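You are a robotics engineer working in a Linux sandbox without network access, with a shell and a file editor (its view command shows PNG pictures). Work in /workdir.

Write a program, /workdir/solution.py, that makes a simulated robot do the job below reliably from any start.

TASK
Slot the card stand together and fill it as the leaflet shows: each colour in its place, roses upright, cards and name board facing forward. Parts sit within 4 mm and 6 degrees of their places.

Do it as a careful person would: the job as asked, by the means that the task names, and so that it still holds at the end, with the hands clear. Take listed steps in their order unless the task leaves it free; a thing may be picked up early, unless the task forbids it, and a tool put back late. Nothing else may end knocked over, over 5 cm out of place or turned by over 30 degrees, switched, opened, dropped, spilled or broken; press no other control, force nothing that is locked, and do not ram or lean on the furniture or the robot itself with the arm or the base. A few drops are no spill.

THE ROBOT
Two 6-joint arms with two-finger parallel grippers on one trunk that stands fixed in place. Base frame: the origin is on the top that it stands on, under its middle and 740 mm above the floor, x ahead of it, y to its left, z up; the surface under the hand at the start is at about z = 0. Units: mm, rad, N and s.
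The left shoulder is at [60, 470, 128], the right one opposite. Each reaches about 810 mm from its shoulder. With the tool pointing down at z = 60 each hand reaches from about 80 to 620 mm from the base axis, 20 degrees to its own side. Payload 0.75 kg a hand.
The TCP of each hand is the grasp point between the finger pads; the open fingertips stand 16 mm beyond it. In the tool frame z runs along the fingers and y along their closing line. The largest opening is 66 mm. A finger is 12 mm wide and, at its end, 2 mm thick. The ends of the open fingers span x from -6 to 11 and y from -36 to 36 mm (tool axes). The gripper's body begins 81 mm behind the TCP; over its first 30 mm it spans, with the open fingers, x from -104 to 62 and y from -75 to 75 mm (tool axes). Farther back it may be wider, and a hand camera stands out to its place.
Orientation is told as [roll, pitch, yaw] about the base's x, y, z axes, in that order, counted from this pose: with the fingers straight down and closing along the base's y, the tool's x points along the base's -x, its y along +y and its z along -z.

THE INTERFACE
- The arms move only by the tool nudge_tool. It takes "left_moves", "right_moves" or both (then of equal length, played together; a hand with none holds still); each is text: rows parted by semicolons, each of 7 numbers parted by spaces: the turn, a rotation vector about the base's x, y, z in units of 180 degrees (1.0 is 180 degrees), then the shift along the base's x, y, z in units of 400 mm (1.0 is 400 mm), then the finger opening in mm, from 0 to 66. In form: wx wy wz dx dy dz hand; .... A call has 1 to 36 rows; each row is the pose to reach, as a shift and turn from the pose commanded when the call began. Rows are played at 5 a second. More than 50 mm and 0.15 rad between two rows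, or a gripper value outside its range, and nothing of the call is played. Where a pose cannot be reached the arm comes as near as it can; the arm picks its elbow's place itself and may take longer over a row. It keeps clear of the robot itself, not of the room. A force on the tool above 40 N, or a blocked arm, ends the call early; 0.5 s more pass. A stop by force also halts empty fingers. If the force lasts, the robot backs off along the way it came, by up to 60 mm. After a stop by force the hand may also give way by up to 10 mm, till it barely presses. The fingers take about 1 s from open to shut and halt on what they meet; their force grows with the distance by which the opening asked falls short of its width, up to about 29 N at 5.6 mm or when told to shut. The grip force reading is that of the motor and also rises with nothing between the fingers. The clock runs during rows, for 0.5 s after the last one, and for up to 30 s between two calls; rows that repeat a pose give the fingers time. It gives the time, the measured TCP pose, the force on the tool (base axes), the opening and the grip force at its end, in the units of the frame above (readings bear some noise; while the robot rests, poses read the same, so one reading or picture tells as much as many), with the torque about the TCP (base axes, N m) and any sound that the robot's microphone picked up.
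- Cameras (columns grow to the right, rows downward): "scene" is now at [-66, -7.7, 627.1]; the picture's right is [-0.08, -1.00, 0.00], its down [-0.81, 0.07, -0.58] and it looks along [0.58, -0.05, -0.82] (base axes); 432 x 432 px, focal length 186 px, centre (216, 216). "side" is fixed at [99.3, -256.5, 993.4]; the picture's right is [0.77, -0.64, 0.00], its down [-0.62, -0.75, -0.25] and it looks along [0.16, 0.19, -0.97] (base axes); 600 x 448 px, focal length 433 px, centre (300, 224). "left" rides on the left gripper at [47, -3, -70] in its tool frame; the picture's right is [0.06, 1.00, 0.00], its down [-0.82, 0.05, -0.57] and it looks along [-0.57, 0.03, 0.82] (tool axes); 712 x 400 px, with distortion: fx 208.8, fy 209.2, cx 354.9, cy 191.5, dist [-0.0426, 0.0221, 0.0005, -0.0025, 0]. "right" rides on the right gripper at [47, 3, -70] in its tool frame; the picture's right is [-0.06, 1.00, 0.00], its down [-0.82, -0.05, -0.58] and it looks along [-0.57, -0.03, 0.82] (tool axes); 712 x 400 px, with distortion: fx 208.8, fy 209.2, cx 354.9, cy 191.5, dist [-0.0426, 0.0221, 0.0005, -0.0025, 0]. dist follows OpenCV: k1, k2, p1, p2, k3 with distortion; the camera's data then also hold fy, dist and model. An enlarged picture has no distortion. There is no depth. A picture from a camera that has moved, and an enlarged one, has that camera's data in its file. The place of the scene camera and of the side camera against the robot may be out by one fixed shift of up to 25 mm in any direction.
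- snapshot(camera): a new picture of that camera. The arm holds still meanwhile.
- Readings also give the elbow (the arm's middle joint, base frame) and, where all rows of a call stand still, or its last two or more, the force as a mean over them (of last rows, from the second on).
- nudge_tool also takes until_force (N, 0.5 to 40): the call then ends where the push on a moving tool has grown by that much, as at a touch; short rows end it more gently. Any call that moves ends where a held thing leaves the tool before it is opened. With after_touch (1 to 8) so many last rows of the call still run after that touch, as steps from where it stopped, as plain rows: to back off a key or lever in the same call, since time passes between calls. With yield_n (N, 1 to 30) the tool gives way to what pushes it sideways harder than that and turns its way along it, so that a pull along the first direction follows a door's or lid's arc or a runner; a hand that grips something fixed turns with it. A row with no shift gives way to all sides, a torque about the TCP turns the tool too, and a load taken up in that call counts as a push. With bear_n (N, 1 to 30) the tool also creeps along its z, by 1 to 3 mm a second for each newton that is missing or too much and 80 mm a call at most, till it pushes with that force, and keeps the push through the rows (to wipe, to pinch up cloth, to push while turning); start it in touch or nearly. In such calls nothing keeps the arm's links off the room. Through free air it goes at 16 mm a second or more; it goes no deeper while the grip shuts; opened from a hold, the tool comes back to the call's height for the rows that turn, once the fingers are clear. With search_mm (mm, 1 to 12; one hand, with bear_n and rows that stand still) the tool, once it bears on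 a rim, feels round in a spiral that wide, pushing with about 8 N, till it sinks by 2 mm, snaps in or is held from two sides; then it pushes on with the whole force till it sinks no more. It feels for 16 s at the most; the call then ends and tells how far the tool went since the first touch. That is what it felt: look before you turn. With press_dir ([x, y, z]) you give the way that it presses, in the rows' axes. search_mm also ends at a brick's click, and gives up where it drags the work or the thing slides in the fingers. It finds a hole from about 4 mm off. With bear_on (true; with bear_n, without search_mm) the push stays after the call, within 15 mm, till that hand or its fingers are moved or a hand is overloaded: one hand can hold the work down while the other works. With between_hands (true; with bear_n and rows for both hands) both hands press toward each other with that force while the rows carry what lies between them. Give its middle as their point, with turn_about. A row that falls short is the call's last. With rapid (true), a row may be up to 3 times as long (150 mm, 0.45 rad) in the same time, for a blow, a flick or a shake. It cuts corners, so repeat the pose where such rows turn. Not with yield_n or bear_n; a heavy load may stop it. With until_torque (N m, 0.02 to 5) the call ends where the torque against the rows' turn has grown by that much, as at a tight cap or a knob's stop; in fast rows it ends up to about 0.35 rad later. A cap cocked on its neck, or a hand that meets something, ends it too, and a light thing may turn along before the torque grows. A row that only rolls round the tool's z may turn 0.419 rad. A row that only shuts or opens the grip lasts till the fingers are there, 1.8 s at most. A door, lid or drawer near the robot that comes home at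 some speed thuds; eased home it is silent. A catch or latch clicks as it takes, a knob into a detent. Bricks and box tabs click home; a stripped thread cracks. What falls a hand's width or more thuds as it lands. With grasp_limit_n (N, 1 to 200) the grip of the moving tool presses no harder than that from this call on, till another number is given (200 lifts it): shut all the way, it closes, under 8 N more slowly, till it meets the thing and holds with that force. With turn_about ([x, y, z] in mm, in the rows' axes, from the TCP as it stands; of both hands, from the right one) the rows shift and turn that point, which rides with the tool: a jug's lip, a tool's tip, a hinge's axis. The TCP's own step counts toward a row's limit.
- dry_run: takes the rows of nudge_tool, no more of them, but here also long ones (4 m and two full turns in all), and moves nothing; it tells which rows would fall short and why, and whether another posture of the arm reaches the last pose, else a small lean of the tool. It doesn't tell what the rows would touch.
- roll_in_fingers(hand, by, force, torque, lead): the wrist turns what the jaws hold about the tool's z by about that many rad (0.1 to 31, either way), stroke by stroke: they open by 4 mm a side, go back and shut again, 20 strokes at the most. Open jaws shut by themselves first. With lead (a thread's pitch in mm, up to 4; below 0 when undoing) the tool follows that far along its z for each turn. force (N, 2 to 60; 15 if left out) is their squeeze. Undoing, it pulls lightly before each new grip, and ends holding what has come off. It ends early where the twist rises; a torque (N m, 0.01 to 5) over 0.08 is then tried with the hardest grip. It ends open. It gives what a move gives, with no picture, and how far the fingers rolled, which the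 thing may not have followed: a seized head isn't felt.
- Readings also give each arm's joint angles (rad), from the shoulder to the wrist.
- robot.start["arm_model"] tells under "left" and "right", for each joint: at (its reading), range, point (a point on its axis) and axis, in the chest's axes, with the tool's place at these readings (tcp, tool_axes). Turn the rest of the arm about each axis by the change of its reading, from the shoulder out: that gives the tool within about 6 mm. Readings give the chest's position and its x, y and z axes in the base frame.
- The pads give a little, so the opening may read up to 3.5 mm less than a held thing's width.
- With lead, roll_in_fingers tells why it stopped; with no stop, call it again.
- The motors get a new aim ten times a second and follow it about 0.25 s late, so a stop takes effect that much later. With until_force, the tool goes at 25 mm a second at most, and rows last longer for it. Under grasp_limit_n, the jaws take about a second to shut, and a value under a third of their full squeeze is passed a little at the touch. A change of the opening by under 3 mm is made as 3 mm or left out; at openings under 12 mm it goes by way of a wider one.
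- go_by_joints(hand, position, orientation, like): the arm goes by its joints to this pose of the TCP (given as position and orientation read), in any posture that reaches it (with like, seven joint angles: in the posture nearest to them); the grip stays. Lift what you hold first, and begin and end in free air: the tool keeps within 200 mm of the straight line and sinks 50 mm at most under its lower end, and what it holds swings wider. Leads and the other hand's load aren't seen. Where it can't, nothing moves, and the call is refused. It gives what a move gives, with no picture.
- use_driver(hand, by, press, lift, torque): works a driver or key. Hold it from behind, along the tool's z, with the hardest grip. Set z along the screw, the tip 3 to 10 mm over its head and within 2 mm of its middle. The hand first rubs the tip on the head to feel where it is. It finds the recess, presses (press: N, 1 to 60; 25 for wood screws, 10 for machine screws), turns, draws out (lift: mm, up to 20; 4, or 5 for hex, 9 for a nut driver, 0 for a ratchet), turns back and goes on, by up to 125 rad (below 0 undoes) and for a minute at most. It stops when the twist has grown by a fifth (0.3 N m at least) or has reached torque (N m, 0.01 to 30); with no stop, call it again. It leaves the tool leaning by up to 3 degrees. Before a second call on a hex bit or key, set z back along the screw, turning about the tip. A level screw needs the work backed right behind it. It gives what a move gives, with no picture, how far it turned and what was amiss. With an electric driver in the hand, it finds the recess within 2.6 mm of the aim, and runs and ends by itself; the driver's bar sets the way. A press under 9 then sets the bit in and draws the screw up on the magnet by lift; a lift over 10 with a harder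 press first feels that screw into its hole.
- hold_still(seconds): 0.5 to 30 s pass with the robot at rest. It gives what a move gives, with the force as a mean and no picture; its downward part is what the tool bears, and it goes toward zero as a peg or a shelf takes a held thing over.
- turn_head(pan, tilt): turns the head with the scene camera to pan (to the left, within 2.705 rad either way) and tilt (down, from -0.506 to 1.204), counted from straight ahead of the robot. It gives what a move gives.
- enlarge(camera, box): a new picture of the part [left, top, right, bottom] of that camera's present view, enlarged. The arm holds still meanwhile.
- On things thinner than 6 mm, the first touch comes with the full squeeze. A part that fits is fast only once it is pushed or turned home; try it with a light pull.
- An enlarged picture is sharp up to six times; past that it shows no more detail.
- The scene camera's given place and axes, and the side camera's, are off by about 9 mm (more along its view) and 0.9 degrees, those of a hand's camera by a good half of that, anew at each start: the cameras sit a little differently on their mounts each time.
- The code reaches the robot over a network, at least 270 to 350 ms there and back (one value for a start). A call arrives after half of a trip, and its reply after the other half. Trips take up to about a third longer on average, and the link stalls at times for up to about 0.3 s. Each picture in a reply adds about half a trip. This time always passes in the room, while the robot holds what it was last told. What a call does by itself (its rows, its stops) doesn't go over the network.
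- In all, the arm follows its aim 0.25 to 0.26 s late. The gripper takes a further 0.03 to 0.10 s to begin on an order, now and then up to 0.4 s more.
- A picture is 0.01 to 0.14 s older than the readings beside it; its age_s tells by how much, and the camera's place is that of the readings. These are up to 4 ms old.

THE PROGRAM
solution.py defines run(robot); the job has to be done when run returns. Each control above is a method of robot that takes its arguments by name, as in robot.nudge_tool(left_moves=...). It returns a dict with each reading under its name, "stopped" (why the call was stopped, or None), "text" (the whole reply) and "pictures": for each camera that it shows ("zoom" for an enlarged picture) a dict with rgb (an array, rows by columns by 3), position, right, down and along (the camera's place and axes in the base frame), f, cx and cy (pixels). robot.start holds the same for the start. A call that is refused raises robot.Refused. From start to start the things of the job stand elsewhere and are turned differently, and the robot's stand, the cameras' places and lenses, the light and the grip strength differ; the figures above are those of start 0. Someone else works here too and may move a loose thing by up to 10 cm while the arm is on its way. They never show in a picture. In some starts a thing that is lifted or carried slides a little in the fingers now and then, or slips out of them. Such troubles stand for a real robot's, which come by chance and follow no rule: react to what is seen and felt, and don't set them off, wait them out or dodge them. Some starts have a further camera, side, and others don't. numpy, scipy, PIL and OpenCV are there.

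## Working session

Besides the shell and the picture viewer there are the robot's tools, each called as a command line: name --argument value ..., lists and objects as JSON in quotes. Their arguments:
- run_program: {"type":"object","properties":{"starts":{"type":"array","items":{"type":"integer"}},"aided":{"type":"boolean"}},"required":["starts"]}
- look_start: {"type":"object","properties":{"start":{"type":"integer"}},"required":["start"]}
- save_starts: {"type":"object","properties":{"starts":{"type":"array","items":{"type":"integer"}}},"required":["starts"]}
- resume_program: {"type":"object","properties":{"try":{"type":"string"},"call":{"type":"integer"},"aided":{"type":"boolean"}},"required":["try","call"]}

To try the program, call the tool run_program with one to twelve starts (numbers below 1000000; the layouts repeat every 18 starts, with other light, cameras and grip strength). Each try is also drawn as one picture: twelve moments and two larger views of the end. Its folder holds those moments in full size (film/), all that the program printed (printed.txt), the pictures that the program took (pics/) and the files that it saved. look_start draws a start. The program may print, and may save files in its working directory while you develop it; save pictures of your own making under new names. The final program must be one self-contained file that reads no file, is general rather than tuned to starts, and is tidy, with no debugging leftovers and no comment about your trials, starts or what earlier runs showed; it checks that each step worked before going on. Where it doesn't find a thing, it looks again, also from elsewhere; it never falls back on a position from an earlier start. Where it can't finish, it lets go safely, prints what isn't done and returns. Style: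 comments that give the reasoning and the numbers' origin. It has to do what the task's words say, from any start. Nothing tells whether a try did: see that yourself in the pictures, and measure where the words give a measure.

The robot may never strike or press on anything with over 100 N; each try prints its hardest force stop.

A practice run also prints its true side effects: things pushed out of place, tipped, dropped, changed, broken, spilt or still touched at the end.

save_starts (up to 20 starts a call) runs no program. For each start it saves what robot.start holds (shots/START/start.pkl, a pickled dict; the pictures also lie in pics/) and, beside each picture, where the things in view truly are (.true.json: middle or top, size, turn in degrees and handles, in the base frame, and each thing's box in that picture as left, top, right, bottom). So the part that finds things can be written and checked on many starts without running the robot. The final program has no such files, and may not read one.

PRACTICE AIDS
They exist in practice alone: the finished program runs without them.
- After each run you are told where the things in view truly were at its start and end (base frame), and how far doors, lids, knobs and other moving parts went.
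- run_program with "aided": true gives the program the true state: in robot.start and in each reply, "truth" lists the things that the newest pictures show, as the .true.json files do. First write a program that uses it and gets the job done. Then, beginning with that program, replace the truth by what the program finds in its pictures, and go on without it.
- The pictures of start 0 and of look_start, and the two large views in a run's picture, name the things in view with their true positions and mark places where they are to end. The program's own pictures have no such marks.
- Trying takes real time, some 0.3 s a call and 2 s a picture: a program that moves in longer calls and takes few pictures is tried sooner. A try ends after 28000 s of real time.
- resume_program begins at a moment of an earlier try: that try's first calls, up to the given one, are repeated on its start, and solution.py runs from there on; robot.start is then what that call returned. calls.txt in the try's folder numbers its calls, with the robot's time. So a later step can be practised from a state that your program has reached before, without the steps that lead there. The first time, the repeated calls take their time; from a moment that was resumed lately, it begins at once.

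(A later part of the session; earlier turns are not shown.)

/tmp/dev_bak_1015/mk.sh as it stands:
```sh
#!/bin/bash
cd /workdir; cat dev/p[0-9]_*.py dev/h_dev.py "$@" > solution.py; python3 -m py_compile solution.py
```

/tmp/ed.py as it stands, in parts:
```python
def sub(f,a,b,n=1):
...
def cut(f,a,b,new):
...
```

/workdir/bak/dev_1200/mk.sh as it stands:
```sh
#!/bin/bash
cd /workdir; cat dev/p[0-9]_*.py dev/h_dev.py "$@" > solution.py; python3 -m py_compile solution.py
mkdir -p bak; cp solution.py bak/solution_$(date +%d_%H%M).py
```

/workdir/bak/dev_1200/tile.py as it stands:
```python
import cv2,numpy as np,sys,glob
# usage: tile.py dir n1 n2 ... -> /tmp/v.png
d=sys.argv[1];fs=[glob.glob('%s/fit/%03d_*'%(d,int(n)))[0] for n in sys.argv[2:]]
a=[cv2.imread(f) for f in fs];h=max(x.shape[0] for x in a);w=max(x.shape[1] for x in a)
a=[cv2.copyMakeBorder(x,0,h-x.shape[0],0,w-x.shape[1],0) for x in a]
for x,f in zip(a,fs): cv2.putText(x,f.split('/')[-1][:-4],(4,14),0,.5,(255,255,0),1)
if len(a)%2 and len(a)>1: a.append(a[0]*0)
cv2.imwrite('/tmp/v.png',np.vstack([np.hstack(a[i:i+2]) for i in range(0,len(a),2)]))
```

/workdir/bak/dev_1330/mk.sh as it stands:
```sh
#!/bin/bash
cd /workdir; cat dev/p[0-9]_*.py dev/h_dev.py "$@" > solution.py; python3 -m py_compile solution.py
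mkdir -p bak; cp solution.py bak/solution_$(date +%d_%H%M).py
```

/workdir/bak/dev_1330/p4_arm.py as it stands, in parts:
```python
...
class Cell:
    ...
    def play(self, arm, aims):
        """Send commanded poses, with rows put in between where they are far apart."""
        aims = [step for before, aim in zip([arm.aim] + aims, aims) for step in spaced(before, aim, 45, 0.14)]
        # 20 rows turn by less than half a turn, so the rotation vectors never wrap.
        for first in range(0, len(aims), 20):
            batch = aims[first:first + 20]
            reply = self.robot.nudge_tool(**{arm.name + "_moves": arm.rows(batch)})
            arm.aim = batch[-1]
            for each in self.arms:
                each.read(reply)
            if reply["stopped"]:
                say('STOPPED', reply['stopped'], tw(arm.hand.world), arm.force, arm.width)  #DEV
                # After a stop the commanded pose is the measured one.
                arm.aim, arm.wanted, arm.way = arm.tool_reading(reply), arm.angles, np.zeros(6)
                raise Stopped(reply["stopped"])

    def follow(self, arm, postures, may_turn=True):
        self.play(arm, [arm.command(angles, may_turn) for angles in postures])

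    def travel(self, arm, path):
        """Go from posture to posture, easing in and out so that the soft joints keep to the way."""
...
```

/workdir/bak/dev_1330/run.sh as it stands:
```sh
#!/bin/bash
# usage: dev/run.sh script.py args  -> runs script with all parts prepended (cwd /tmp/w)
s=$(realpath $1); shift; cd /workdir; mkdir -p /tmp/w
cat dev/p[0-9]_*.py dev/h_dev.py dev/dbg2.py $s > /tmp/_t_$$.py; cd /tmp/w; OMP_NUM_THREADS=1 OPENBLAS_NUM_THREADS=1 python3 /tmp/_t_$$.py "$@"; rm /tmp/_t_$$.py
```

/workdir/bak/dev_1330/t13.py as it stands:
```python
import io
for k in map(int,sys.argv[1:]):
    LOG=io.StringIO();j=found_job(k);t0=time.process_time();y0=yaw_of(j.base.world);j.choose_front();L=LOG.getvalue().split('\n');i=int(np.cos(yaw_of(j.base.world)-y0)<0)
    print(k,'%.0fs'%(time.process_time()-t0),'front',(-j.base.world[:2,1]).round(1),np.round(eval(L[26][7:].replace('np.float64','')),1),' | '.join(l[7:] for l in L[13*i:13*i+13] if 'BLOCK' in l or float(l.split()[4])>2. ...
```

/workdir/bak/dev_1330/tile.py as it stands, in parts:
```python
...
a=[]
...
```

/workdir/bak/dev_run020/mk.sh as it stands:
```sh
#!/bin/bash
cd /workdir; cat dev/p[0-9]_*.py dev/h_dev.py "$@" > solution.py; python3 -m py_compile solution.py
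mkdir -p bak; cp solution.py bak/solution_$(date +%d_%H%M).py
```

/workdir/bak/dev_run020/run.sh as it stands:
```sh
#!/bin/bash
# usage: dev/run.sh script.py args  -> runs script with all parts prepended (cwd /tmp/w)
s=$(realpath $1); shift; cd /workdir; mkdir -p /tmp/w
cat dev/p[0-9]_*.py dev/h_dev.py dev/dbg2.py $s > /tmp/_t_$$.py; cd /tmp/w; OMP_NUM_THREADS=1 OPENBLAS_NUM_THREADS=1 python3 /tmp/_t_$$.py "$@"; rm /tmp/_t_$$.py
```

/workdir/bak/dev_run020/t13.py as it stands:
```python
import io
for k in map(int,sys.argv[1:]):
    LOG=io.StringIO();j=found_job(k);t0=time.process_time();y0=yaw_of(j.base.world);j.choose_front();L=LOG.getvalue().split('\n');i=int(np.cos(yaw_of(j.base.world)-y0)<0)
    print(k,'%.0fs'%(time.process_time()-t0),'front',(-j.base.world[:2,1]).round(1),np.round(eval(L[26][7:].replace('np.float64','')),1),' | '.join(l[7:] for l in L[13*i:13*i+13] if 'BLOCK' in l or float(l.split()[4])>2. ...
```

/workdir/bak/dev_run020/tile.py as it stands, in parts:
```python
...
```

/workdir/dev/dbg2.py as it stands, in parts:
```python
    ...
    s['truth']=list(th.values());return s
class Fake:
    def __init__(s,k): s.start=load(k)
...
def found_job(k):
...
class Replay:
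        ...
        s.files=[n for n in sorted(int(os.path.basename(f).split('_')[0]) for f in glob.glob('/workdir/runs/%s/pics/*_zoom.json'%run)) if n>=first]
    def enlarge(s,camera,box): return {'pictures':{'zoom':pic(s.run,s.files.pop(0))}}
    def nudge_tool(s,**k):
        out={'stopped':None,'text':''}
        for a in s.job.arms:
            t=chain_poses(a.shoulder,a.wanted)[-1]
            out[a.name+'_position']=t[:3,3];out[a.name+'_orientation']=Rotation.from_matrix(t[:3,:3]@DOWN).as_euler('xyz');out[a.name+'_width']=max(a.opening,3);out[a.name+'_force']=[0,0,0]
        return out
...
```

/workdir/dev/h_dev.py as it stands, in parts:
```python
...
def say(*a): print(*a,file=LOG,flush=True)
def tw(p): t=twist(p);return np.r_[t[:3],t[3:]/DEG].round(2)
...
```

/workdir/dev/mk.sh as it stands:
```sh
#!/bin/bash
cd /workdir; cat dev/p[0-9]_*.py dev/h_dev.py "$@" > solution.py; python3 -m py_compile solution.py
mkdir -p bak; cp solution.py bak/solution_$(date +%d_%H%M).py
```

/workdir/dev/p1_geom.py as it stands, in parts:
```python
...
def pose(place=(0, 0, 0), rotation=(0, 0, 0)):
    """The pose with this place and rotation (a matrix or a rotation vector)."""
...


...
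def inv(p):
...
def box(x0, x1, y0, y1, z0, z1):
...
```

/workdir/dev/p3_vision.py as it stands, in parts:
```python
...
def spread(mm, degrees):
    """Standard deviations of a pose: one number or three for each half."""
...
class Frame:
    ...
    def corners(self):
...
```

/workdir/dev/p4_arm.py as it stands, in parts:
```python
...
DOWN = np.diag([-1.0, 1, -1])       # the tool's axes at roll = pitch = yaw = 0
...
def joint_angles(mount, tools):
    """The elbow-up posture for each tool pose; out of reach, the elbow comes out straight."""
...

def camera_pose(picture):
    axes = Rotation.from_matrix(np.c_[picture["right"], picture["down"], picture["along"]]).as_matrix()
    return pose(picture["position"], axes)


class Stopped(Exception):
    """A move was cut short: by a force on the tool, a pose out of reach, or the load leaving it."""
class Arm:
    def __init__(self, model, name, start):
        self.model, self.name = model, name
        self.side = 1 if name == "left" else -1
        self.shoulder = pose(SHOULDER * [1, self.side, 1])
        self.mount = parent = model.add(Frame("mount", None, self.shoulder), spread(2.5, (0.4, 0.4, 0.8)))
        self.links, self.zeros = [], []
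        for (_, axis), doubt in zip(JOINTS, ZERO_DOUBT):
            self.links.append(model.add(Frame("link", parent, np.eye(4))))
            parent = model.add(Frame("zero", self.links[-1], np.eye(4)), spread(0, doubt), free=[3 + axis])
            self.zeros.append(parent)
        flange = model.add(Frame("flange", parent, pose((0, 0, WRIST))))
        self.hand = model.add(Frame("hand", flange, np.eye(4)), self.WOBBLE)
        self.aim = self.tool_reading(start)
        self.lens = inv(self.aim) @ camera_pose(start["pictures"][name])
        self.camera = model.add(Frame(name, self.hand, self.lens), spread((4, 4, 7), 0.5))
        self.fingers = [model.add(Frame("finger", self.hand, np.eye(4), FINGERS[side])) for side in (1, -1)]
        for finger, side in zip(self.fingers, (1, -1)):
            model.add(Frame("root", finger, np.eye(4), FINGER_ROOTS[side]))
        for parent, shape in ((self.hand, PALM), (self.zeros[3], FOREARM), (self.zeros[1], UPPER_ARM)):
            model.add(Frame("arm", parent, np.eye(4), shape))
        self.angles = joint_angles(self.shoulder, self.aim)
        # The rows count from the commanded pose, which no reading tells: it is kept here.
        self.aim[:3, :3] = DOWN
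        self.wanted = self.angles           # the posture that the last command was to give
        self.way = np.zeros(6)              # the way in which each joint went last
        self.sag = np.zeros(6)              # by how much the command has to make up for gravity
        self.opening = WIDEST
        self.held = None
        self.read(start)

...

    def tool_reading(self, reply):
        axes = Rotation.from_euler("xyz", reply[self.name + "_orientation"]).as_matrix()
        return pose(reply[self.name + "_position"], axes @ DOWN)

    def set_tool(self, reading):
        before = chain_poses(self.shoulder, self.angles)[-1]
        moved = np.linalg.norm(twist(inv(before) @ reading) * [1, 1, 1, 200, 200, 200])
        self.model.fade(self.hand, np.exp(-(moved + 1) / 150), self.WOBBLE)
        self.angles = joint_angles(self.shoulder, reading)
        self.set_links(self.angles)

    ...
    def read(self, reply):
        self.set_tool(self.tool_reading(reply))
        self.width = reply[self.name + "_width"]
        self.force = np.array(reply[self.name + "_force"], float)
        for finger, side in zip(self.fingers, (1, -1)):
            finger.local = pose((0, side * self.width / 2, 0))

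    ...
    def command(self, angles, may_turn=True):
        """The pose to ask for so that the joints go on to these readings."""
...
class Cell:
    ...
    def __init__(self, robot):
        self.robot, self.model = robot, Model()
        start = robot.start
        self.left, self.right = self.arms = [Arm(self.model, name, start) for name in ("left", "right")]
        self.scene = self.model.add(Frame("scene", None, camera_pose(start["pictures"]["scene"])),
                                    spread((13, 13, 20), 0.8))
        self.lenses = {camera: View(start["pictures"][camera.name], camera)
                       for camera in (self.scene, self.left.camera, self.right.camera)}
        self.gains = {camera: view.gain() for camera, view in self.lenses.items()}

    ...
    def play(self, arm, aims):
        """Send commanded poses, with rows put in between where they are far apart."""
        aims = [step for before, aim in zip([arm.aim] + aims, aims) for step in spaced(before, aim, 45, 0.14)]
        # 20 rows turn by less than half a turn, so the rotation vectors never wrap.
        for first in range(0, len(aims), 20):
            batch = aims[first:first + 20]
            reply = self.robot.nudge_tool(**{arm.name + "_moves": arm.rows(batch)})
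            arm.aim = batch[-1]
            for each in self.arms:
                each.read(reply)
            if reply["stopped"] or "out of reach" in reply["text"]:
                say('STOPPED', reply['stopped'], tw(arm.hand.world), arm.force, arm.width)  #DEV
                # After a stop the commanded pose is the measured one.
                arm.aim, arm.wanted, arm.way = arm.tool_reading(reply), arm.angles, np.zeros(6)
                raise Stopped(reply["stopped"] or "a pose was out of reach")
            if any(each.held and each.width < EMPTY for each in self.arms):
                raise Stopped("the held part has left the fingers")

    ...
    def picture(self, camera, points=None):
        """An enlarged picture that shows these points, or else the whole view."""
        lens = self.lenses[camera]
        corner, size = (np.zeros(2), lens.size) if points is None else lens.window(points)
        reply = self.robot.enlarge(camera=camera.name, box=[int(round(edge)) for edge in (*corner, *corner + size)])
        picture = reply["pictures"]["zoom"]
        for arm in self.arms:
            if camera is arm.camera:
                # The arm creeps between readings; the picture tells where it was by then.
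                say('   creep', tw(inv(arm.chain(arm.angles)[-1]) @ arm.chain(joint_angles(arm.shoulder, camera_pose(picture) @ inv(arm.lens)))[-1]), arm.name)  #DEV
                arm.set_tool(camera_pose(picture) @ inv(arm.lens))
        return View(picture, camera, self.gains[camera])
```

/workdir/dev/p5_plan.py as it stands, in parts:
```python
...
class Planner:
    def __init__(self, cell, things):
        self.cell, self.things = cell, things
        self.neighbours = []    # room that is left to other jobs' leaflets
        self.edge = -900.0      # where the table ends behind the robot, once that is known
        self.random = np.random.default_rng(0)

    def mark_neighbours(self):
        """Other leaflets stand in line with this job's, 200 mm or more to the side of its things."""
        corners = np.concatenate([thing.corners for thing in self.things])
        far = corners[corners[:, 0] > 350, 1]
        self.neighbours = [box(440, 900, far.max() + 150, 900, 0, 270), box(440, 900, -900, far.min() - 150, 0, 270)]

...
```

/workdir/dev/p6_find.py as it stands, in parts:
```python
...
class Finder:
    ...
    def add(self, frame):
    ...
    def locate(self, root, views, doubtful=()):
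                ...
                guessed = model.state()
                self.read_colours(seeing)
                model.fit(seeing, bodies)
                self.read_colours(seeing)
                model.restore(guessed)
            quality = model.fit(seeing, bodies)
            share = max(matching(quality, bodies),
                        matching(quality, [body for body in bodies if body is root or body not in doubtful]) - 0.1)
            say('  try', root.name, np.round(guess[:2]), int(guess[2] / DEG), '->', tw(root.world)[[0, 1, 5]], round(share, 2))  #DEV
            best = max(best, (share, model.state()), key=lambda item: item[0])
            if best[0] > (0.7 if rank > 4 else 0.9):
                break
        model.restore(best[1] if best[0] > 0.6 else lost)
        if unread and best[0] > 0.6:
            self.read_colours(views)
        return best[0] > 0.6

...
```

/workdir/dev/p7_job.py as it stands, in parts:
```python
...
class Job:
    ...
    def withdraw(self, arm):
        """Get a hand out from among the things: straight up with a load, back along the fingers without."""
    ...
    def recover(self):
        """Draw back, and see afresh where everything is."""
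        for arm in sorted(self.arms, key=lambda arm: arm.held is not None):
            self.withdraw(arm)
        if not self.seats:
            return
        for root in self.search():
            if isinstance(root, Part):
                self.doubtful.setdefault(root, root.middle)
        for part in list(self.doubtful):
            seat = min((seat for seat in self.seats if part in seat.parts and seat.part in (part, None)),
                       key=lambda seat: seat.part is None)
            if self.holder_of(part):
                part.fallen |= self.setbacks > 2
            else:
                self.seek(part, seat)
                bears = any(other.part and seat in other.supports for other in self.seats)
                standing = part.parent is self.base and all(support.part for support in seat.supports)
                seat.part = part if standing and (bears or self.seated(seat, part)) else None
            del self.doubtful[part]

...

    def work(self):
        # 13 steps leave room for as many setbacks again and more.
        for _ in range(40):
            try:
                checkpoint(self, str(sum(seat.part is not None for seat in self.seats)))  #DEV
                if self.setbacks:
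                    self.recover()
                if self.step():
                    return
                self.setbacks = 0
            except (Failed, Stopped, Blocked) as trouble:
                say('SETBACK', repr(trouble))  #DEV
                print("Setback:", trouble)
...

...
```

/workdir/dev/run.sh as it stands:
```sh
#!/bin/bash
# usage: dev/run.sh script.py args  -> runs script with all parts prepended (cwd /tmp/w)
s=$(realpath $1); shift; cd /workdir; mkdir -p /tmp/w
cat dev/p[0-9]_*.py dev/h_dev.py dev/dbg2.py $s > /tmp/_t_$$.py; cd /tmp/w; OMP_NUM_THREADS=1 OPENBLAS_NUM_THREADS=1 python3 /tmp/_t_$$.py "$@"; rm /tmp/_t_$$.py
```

```bash
cd /workdir; sed -n 338,346p runs/026_start84/log.txt | cut -c1-200; sed -n 165,175p runs/026_start79/log.txt | cut -c1-200; python3 dev/tile.py 026_start79:43 026_start81:65 026_start85:43,72,73 026_start90:58 026_start84:124,125,126
```

```text
   creep [-0.16  0.4   0.01 -0.06  0.14 -0.03] right
   creep [ 0.1   0.   -0.   -0.    0.    0.01] right
 fit 124 pre rank0 ledge 1.00/60 name b 0.99/27
 moved [-0.44 -0.14  0.    0.    0.    0.07]
   creep [ 0.26  0.11  0.86 -0.07  0.15 -0.02] right
   creep [-0.    0.11  0.1  -0.    0.   -0.01] right
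 fit 126 close rank0 ledge 0.00/54 name b 1.00/18
SETBACK Failed('the ledge is not where it was')
CHECKPOINT 254 5 t 471.8 wall 665
   creep [ 0.05 -0.09  0.    0.    0.01 -0.01] left
 fit 39 pre rank0 panel 0.73/164 panel  0.99/38 yellow 0.96/6
 moved [-0.46  0.23  0.   -1.33  0.    0.01]
   creep [ 0.08  1.06  0.13  0.05 -0.07 -0.04] left
   creep [-0.14  0.06  0.09 -0.01 -0.01 -0.01] left
 fit 41 close rank2 panel 0.63/178 panel  0.84/29 yellow 0.92/6
  dip across 0.45 along [0.36 0.26] joints [ 1.65 -0.27  1.49 -2.07 -2.98 -0.3 ] way [ 1  1  1  1 -1  1] sag [ -1.   -10.03  -2.12  -2.91  -7.8   -0.24]
   creep [ 0.42  0.99  0.17  0.05 -0.15  0.06] left
   creep [-0.06  0.11  0.09 -0.01 -0.01 -0.  ] left
 fit 43 at rank0 panel 0.49/123 panel  0.95/26 yellow 0.88/6
SETBACK Failed('the panel is not where it was')
```

View /tmp/v.png

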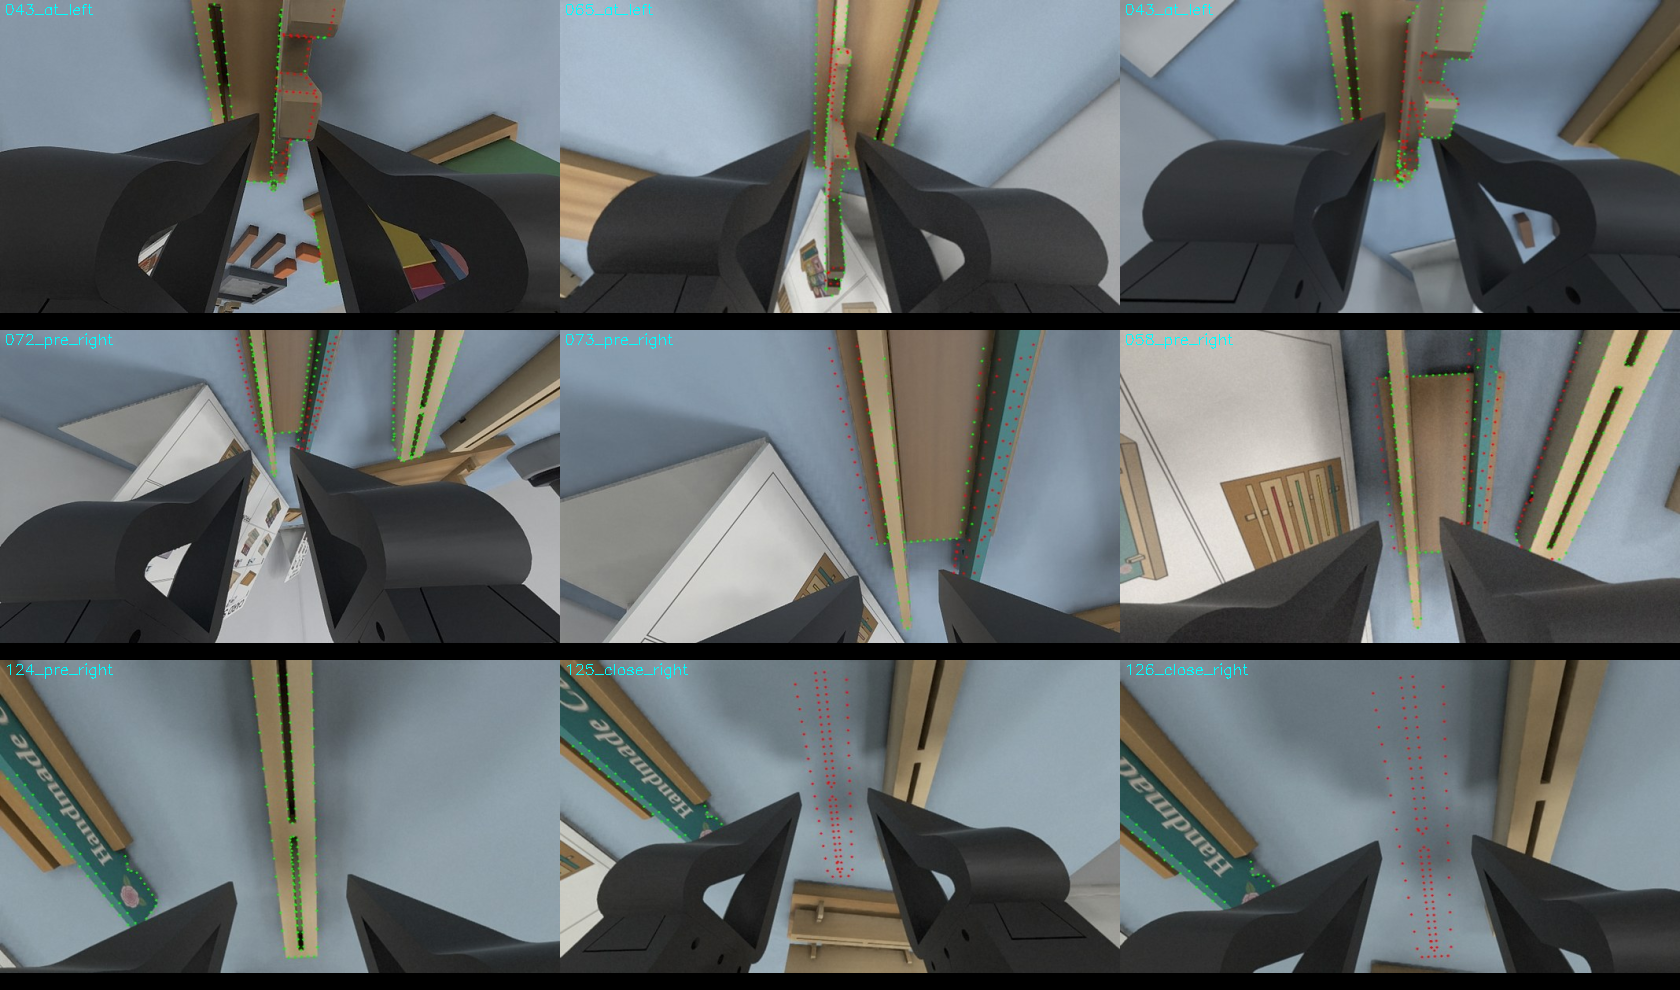

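```bash
cd /workdir; sed -n 470,560p runs/026_start80/log.txt | grep -E "=====|SETB|PLACED|hand|moved|watch|CHECK" | cut -c1-200; cat dev/t13.py; sed -n 60,92p dev/p2_parts.py
```

```text
===== purple card r 4.0 34/81/50 62.084730099
 moved [ 0.63 -0.15 -0.73  0.19  0.   -0.18]
 in hand [-0.04  0.01 -1.53 -0.89 -0.35 -0.02] 1.9
SETBACK Blocked('the goal is taken')
CHECKPOINT 371 7 t 664.5 wall 950
===== purple card r 3.0 33/80/50>0/77/0@[359 -67 180] partial 69.445693495
 moved [-0.76 -0.19 -0.09  0.14  0.37  0.19]
===== purple card l 3.3 0/76/0>34/77/0@[180 -89 228] 70.191122382
 moved [ 0.23 -0.34 -0.93  0.22 -0.01  0.02]
 watch 9 [0.79 0.9 ]
  misses [ 2.5   0.51 40.61  2.48 -0.18 41.99] tilt [ 0.87 -0.9  -0.39] in hand [-0.77 -0.02 -0.23 -0.18 -0.03 -0.13] base [ 196.65  -50.53 -175.82] F [-2.1 -3.3 -2.1] 1.9
  misses [-0.59 -0.39 29.99 -0.59 -0.86 30.2 ] tilt [ 0.28 -0.15 -0.29] in hand [-0.91 -0.05  0.07 -0.08 -0.08 -0.16] base [ 196.65  -50.54 -175.81] F [3.  8.3 2.7] 1.9
import io
amp=float(sys.argv[1])
for k in map(int,sys.argv[2:]):
    LOG=io.StringIO();j=found_job(k%18);r=np.random.default_rng(k)
    G=flat(*r.uniform(-1,1,2)*amp,r.uniform(-1,1)*amp*DEG/8)
    for x in j.kit.roots: x.local=G@x.local
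    t0=time.process_time();y0=yaw_of(j.base.world);j.choose_front();L=LOG.getvalue().split('\n');i=int(np.cos(yaw_of(j.base.world)-y0)<0)
    print(k,'%.0fs'%(time.process_time()-t0),G[:2,3].round(),np.round(eval(L[26][7:].replace('np.float64','')),1),' | '.join(l[7:] for l in L[13*i:13*i+13] if 'BLOCK' in l or float(l.split()[4])>3.5),flush=True)
TABLE = np.array([125.0, 150, 175])
PALE_WOOD, DARK_WOOD, TEAL, BLACK = (180, 160, 122), (147, 118, 82), (55, 125, 125), (30, 31, 34)
PAPER = (225, 232, 236)
CARD_COLOURS = {"purple": (128, 108, 185), "red": (165, 60, 62), "blue": (100, 145, 205),
                "green": (90, 132, 85), "pink": (195, 130, 150), "yellow": (200, 172, 70)}

# A finger in tool axes, its inner face at y = 0: a wedge whose 10 x 1.6 mm end lies
# 16 mm beyond the TCP. Slopes are from the outlines in the hand cameras' pictures.
TIP_Z = 16.0
TIP = np.array([3.6, 0, TIP_Z])
WIDEST = 66.0
EMPTY = 0.6     # shut on a card, the fingers read 1.5 mm or more


def finger_section(up):
    return -1.4 - 0.37 * up, 8.6 + 0.19 * up, 0.1 * up, 1.6 + 0.47 * up


FINGER_WEDGE = taper(finger_section(48), finger_section(0), TIP_Z - 48, TIP_Z)
FINGER_ROOT = [taper((-28, 28, 6.5, 27), finger_section(48), -48, TIP_Z - 48), box(-26, 28, 6.5, 27, -81, -48)]
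FINGERS = {side: Shape([FINGER_WEDGE * [1, side, 1]]) for side in (1, -1)}
FINGER_ROOTS = {side: Shape([piece * [1, side, 1] for piece in FINGER_ROOT], outline=False) for side in (1, -1)}
# Behind the fingers: their rail, the camera housings on either side, and the wrist.
PALM = Shape([box(-38, 32, -75, 75, -122, -81), box(-120, -38, -26, 26, -140, -81),
              box(32, 62, -20, 20, -122, -81), box(-45, 40, -38, 38, -225, -122)], outline=False)
FOREARM = Shape([box(-30, 30, -32, 32, -35, 320)], outline=False)
UPPER_ARM = Shape([box(-25, 40, -42, 42, 0, 320)], outline=False)


def hand_pieces(width):
    """Both fingers at this opening, and the palm, in tool axes."""
    fingers = [np.r_[FINGERS[side].solid, FINGER_ROOTS[side].solid] + (0, side * width / 2, 0) for side in (1, -1)]
    return np.concatenate(fingers + [PALM.solid])
```

```bash
cd /workdir/dev; cat > e1.py <<'E'
from ed import *
f='p4_arm.py'
sub(f,'''        self.aim = self.tool_reading(start)
        self.lens''','''        # The rows count from the commanded pose, which no reading tells: it is kept here.
        self.aim = self.tool_reading(start)
        self.lens''')
sub(f,'''        # The rows count from the commanded pose, which no reading tells: it is kept here.
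        self.aim[:3, :3] = DOWN
''','')
sub(f,'''        self.scene = self.model.add(Frame("scene", None, camera_pose(start["pictures"]["scene"])),
                                    spread((13, 13, 20), 0.8))
''','''        for arm in self.arms:
            # The hand hangs below an unknown command. Sending it to where it is makes that pose the command.
            with contextlib.suppress(robot.Refused):
                robot.go_by_joints(hand=arm.name, position=list(start[arm.name + "_position"]),
                                   orientation=list(start[arm.name + "_orientation"]),
                                   like=list(start[arm.name + "_joint angles"]))
        # The side camera, where there is one, stands in for a scene camera that is washed out.
        washed_out = (start["pictures"]["scene"]["rgb"].min(-1) > 245).mean() > 0.2
        name = "side" if washed_out and "side" in start["pictures"] else "scene"
        self.scene = self.model.add(Frame(name, None, camera_pose(start["pictures"][name])), spread((13, 13, 20), 0.8))
''')
cut(f,'''            if reply["stopped"] or "out of reach"''','''            if any(each.held and''','''            if reply["stopped"]:
                say('STOPPED', reply['stopped'], tw(arm.hand.world), arm.force, arm.width)  #DEV
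                # After a stop the commanded pose is the measured one.
                arm.aim, arm.wanted, arm.way = arm.tool_reading(reply), arm.angles, np.zeros(6)
                raise Stopped(reply["stopped"])
            if "out of reach" in reply["text"]:
                # The call has ended at the row that fell short, with the hand sagging below its command as ever.
                arm.aim = arm.command(arm.angles, may_turn=False)
                raise Stopped("a pose was out of reach")
''')
f='p5_plan.py'
sub(f,'''        self.neighbours = []    # room that is left to other jobs' leaflets''','''        self.neighbours = []    # room that is left to the wall and to other jobs' leaflets''')
sub(f,'''        """Other leaflets stand in line with this job's, 200 mm or more to the side of its things."""''',
'''        """Other leaflets stand in line with this job's, 200 mm or more to the side of its things.
        The wall is 30 mm or more behind it."""''')
sub(f,'''box(440, 900, -900, far.min() - 150, 0, 270)]''','''box(440, 900, -900, far.min() - 150, 0, 270),
                           box(corners[:, 0].max() + 15, 999, -900, 900, 0, 900)]''')
f='p6_find.py'
sub(f,'''            say('  try', root.name''','''            if any(thing is not root and thing.shape is root.shape and np.linalg.norm(thing.middle - root.middle) < 20
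                   for thing in self.things):
                share = 0.0     # that is a like thing, which has been found already
            say('  try', root.name''')
E
python3 e1.py; cat ed.py; sed -n '/def play/,/def follow/p' p4_arm.py; cat > t32.py <<'E'
for k in range(18):
    j=found_job(k);c=np.concatenate([t.corners for t in j.kit.things]);print(k,int(c[:,0].max()),int(max(p.corners[:,0].max() for p in j.kit.panels)),end=' | ')
E
sed -i 's/^class Fake:/class Fake:\n    Refused=KeyError\n    def go_by_joints(s,**k): pass/' dbg2.py; ./run.sh t32.py
```

```text
def sub(f,a,b,n=1):
    s=open(f).read();assert s.count(a)>=1,(f,a);assert n!=1 or s.count(a)==1,(f,a,s.count(a));open(f,'w').write(s.replace(a,b))
def cut(f,a,b,new):
    s=open(f).read();i=s.index(a);j=s.index(b,i) if b else len(s);open(f,'w').write(s[:i]+new+s[j:])
    def play(self, arm, aims):
        """Send commanded poses, with rows put in between where they are far apart."""
        aims = [step for before, aim in zip([arm.aim] + aims, aims) for step in spaced(before, aim, 45, 0.14)]
        # 20 rows turn by less than half a turn, so the rotation vectors never wrap.
        for first in range(0, len(aims), 20):
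            batch = aims[first:first + 20]
            reply = self.robot.nudge_tool(**{arm.name + "_moves": arm.rows(batch)})
            arm.aim = batch[-1]
            for each in self.arms:
                each.read(reply)
            if reply["stopped"]:
                say('STOPPED', reply['stopped'], tw(arm.hand.world), arm.force, arm.width)  #DEV
                # After a stop the commanded pose is the measured one.
                arm.aim, arm.wanted, arm.way = arm.tool_reading(reply), arm.angles, np.zeros(6)
                raise Stopped(reply["stopped"])
            if "out of reach" in reply["text"]:
                # The call has ended at the row that fell short, with the hand sagging below its command as ever.
                arm.aim = arm.command(arm.angles, may_turn=False)
                raise Stopped("a pose was out of reach")
            if any(each.held and each.width < EMPTY for each in self.arms):
                raise Stopped("the held part has left the fingers")

    def follow(self, arm, postures, may_turn=True):
0 685 608 | 1 691 579 | 2 641 398 | 3 679 634 | 4 677 546 | 5 683 601 | 6 696 587 | 7 682 552 | 8 690 568 | 9 689 587 | 10 627 526 | 11 621 431 | 12 645 572 | 13 628 575 | 14 640 522 | 15 693 490 | 16 672 522 | 17 647 496 | 
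```

```bash
cd /workdir/runs; grep -c STOPPED 0[12]*/log.txt | grep -v ":0" | tr '\n' ' '; echo; grep -E "=====|STOPPED|dip" 026_start87/log.txt | awk '/=====/{h=$0;n=0} /STOPPED/{print substr($0,1,90)} /dip/{n++; if(n==1){sub(/.*sag/,"");print substr(h,7,34), $0}}'
```

```text
018_start24/log.txt:1 018_start28/log.txt:1 018_start33/log.txt:1 019_start48/log.txt:1 022_start9/log.txt:1 023_start13/log.txt:1 023_start4/log.txt:1 023_start7/log.txt:1 024_start68/log.txt:1 026_start85/log.txt:1 026_start87/log.txt:1 
left panel l 1.2 20/62/-30 28.6462  [  2.99  -4.39  10.49 -10.31 -16.95   9.87]
right panel l 0.6 20/62/-10 31.623  [  0.3   -7.89  10.01  -4.14 -20.74  -2.69]
back rail r 0.0 0/26/0 36.22394460  [  1.41  -8.57   4.1   -4.54 -16.2    3.71]
front ledge r 0.1 0/21/10 40.76884  [  2.26  -5.72   4.26   3.34 -18.17  -0.12]
middle ledge r 0.1 0/21/10 44.7169  [  1.22   3.37   3.38   0.06 -15.25   1.99]
back ledge r 1.5 0/21/0 47.7883924  [  8.32   7.3   -4.36  -9.3  -11.32  11.37]
STOPPED stopped in row 8 (right hand): the held thing left the tool; the commanded pose is
rescue ledge right 26.0 [ 0.  0. 2  [ -2.91 -19.11  17.48   0.47 -27.51  -4.92]
back ledge r 1.5 1/21/0 62.7287496  [ -0.29 -27.63  20.79   9.17 -26.4   -5.81]
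name board r 1.2 0/24/0 65.3514029  [ -0.26 -25.15  23.33  -3.25 -29.06   1.85]
purple card r 1.3 34/77/40 69.1534  [ -2.57 -18.3   -2.64  18.72 -12.92 -15.54]
red card l 4.2 34/77/30>-17/77/-20  [ -2.5   -7.07  15.96   2.89 -27.17 -20.85]
blue card r 0.9 0/77/20 79.1906070  [ -2.01 -22.03   6.15  17.36 -12.13  -5.46]
green card r 0.3 17/77/10 84.25278  [ -1.48 -20.63   3.43  16.61  -5.41   1.42]
pink card r 0.3 17/77/10 89.395698  [  0.65 -24.59  17.73  10.43 -14.5    0.09]
yellow card l 0.1 0/77/0 94.479967  [ -2.98  -7.63  16.9   -2.47 -34.18 -10.2 ]
```

```bash
cd /workdir/dev; cat > e1.py <<'E'
from ed import *
f='p4_arm.py'
cut(f,'''        for arm in self.arms:
            # The hand hangs below''','''        # The side camera''','')
cut(f,'''            if reply["stopped"]:''','''            if any(each.held and''','''            if reply["stopped"] or "out of reach" in reply["text"]:
                say('STOPPED', reply['stopped'], tw(arm.hand.world), arm.force, arm.width)  #DEV
                # The call has ended early, with the command within about a centimetre of the reading.
                arm.aim_at_reading()
                raise Stopped(reply["stopped"] or "a pose was out of reach")
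''')
sub(f,'''    def follow(self, arm, postures''','''    def anchor(self):
        """A hand hangs below its command, by how much no reading tells. Once it has been
        sent to the very pose at which it is read, the command is known."""
        for arm in self.arms:
            with contextlib.suppress(self.robot.Refused):
                self.robot.go_by_joints(hand=arm.name, **arm.reading)
                arm.aim_at_reading()

    def follow(self, arm, postures''')
cut(f,'''        # The rows count from the commanded pose''','''        self.camera = model.add''','''        tool = tool_pose(start[name + "_position"], start[name + "_orientation"])
        self.lens = inv(tool) @ camera_pose(start["pictures"][name])
''')
cut(f,'''        self.angles = joint_angles(self.shoulder, self.aim)''','''        self.sag = ''','''        self.angles = joint_angles(self.shoulder, tool)
        self.aim = tool                     # the commanded pose, from which the rows count
        self.wanted = self.angles           # the posture that the last command was to give
        self.way = np.zeros(6)              # the way in which each joint went last
''')
cut(f,'''    def tool_reading''','''    def set_tool''','''    def aim_at_reading(self):
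        self.aim = tool_pose(self.reading["position"], self.reading["orientation"])
        self.wanted, self.way = self.angles, np.zeros(6)

''')
sub(f,'''        self.set_tool(self.tool_reading(reply))
''','''        position, orientation, angles = (list(reply[f"{self.name}_{key}"]) for key in ("position", "orientation", "joint angles"))
        self.reading = dict(position=position, orientation=orientation, like=angles)
        self.set_tool(tool_pose(position, orientation))
''')
sub(f,'''def camera_pose(picture):''','''def tool_pose(position, orientation):
    return pose(position, Rotation.from_euler("xyz", orientation).as_matrix() @ DOWN)


def camera_pose(picture):''')
f='p7_job.py'
sub(f,'''            self.withdraw(arm)
        if not self.seats:''','''            self.withdraw(arm)
        self.cell.anchor()
        if not self.seats:''')
sub(f,'''    def work(self):
''','''    def work(self):
        self.cell.anchor()
''')
sub('dbg2.py',"out[a.name+'_force']=[0,0,0]","out[a.name+'_force']=[0,0,0];out[a.name+'_joint angles']=[0]*7")
sub('dbg2.py',"    def enlarge(s,camera,box)","    Refused=KeyError\n    def go_by_joints(s,**k): pass\n    def enlarge(s,camera,box)")
E
python3 e1.py; (./run.sh t13.py 0 0 1 2 3 4 5 6 7 8 > /tmp/a.txt &  ./run.sh t13.py 0 9 10 11 12 13 14 15 16 17 > /tmp/b.txt; wait); cat /tmp/a.txt /tmp/b.txt | cut -c1-220
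```

```text
0 14s [ 0. -0.] [11.8 13.5] left panel l 5.7 -5/40/-20s
1 18s [0. 0.] [40.  10.1] 
2 22s [-0. -0.] [25.2  7. ] 
3 12s [-0. -0.] [12.8  5.1] 
4 13s [0. 0.] [13.2  1.9] 
5 14s [0. 0.] [28.4 15.5] right panel l 9.6 20/62/-30s>52/85/20@[ 280 -110   51]
6 13s [ 0. -0.] [5.1 8. ] 
7 15s [0. 0.] [23.2 11.2] back ledge r 8.7 -45/21/-40>20/21/0@[210   0  95]
8 22s [-0.  0.] [14.7 11.4] purple card l 4.1 -34/77/-20>34/77/20@[420   0  65] | red card l 4.3 -34/77/-30>34/77/10@[350   0  65]
9 12s [ 0. -0.] [ 5.  15.1] 
10 15s [ 0. -0.] [ 7.9 20.3] 
11 19s [-0. -0.] [16.   4.7] 
12 14s [-0.  0.] [5.2 5.7] 
13 13s [0. 0.] [5.1 6.1] 
14 18s [ 0. -0.] [14.1 22.8] back rail r 4.5 20/26/20>-20/26/-30@[ 280 -110   90] | back ledge l 8.2 45/21/0s
15 13s [0. 0.] [ 9.9 14.7] red card l 3.8 -34/77/40
16 19s [ 0. -0.] [16.3  9. ] red card l 4.8 34/77/30>-34/77/-10@[420 125  67]
17 13s [ 0. -0.] [5.6 6.5] 
```

```bash
cd /workdir/dev; (echo "_m=Planner.mark_neighbours
def m(s): _m(s);s.neighbours.pop()
Planner.mark_neighbours=m"; cat t13.py) > /tmp/t13b.py; (./run.sh /tmp/t13b.py 0 0 1 3 5 7 8 > /tmp/a.txt &  ./run.sh /tmp/t13b.py 0 9 10 12 13 14 17 > /tmp/b.txt; wait); cat /tmp/a.txt /tmp/b.txt | cut -c1-220
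```

```text
0 14s [ 0. -0.] [11.8 13.5] left panel l 5.7 -5/40/-20s
1 19s [0. 0.] [40.  10.1] 
3 13s [-0. -0.] [12.8  5.1] 
5 13s [0. 0.] [28.4 15.5] right panel l 9.6 20/62/-30s>52/85/20@[ 280 -110   51]
7 15s [0. 0.] [23.2 11.2] back ledge r 8.7 -45/21/-40>20/21/0@[210   0  95]
8 22s [-0.  0.] [14.7 11.4] purple card l 4.1 -34/77/-20>34/77/20@[420   0  65] | red card l 4.3 -34/77/-30>34/77/10@[350   0  65]
9 13s [ 0. -0.] [ 5.  15.1] 
10 16s [ 0. -0.] [ 7.9 20.3] 
12 14s [-0.  0.] [5.2 5.7] 
13 14s [0. 0.] [5.1 6.1] 
14 17s [ 0. -0.] [14.1 22.8] back rail r 4.5 20/26/20>-20/26/-30@[ 280 -110   90] | back ledge l 8.2 45/21/0s
17 13s [ 0. -0.] [5.6 6.5] 
```

```bash
cd /workdir; dev/mk.sh
```

```text
(no output)
```

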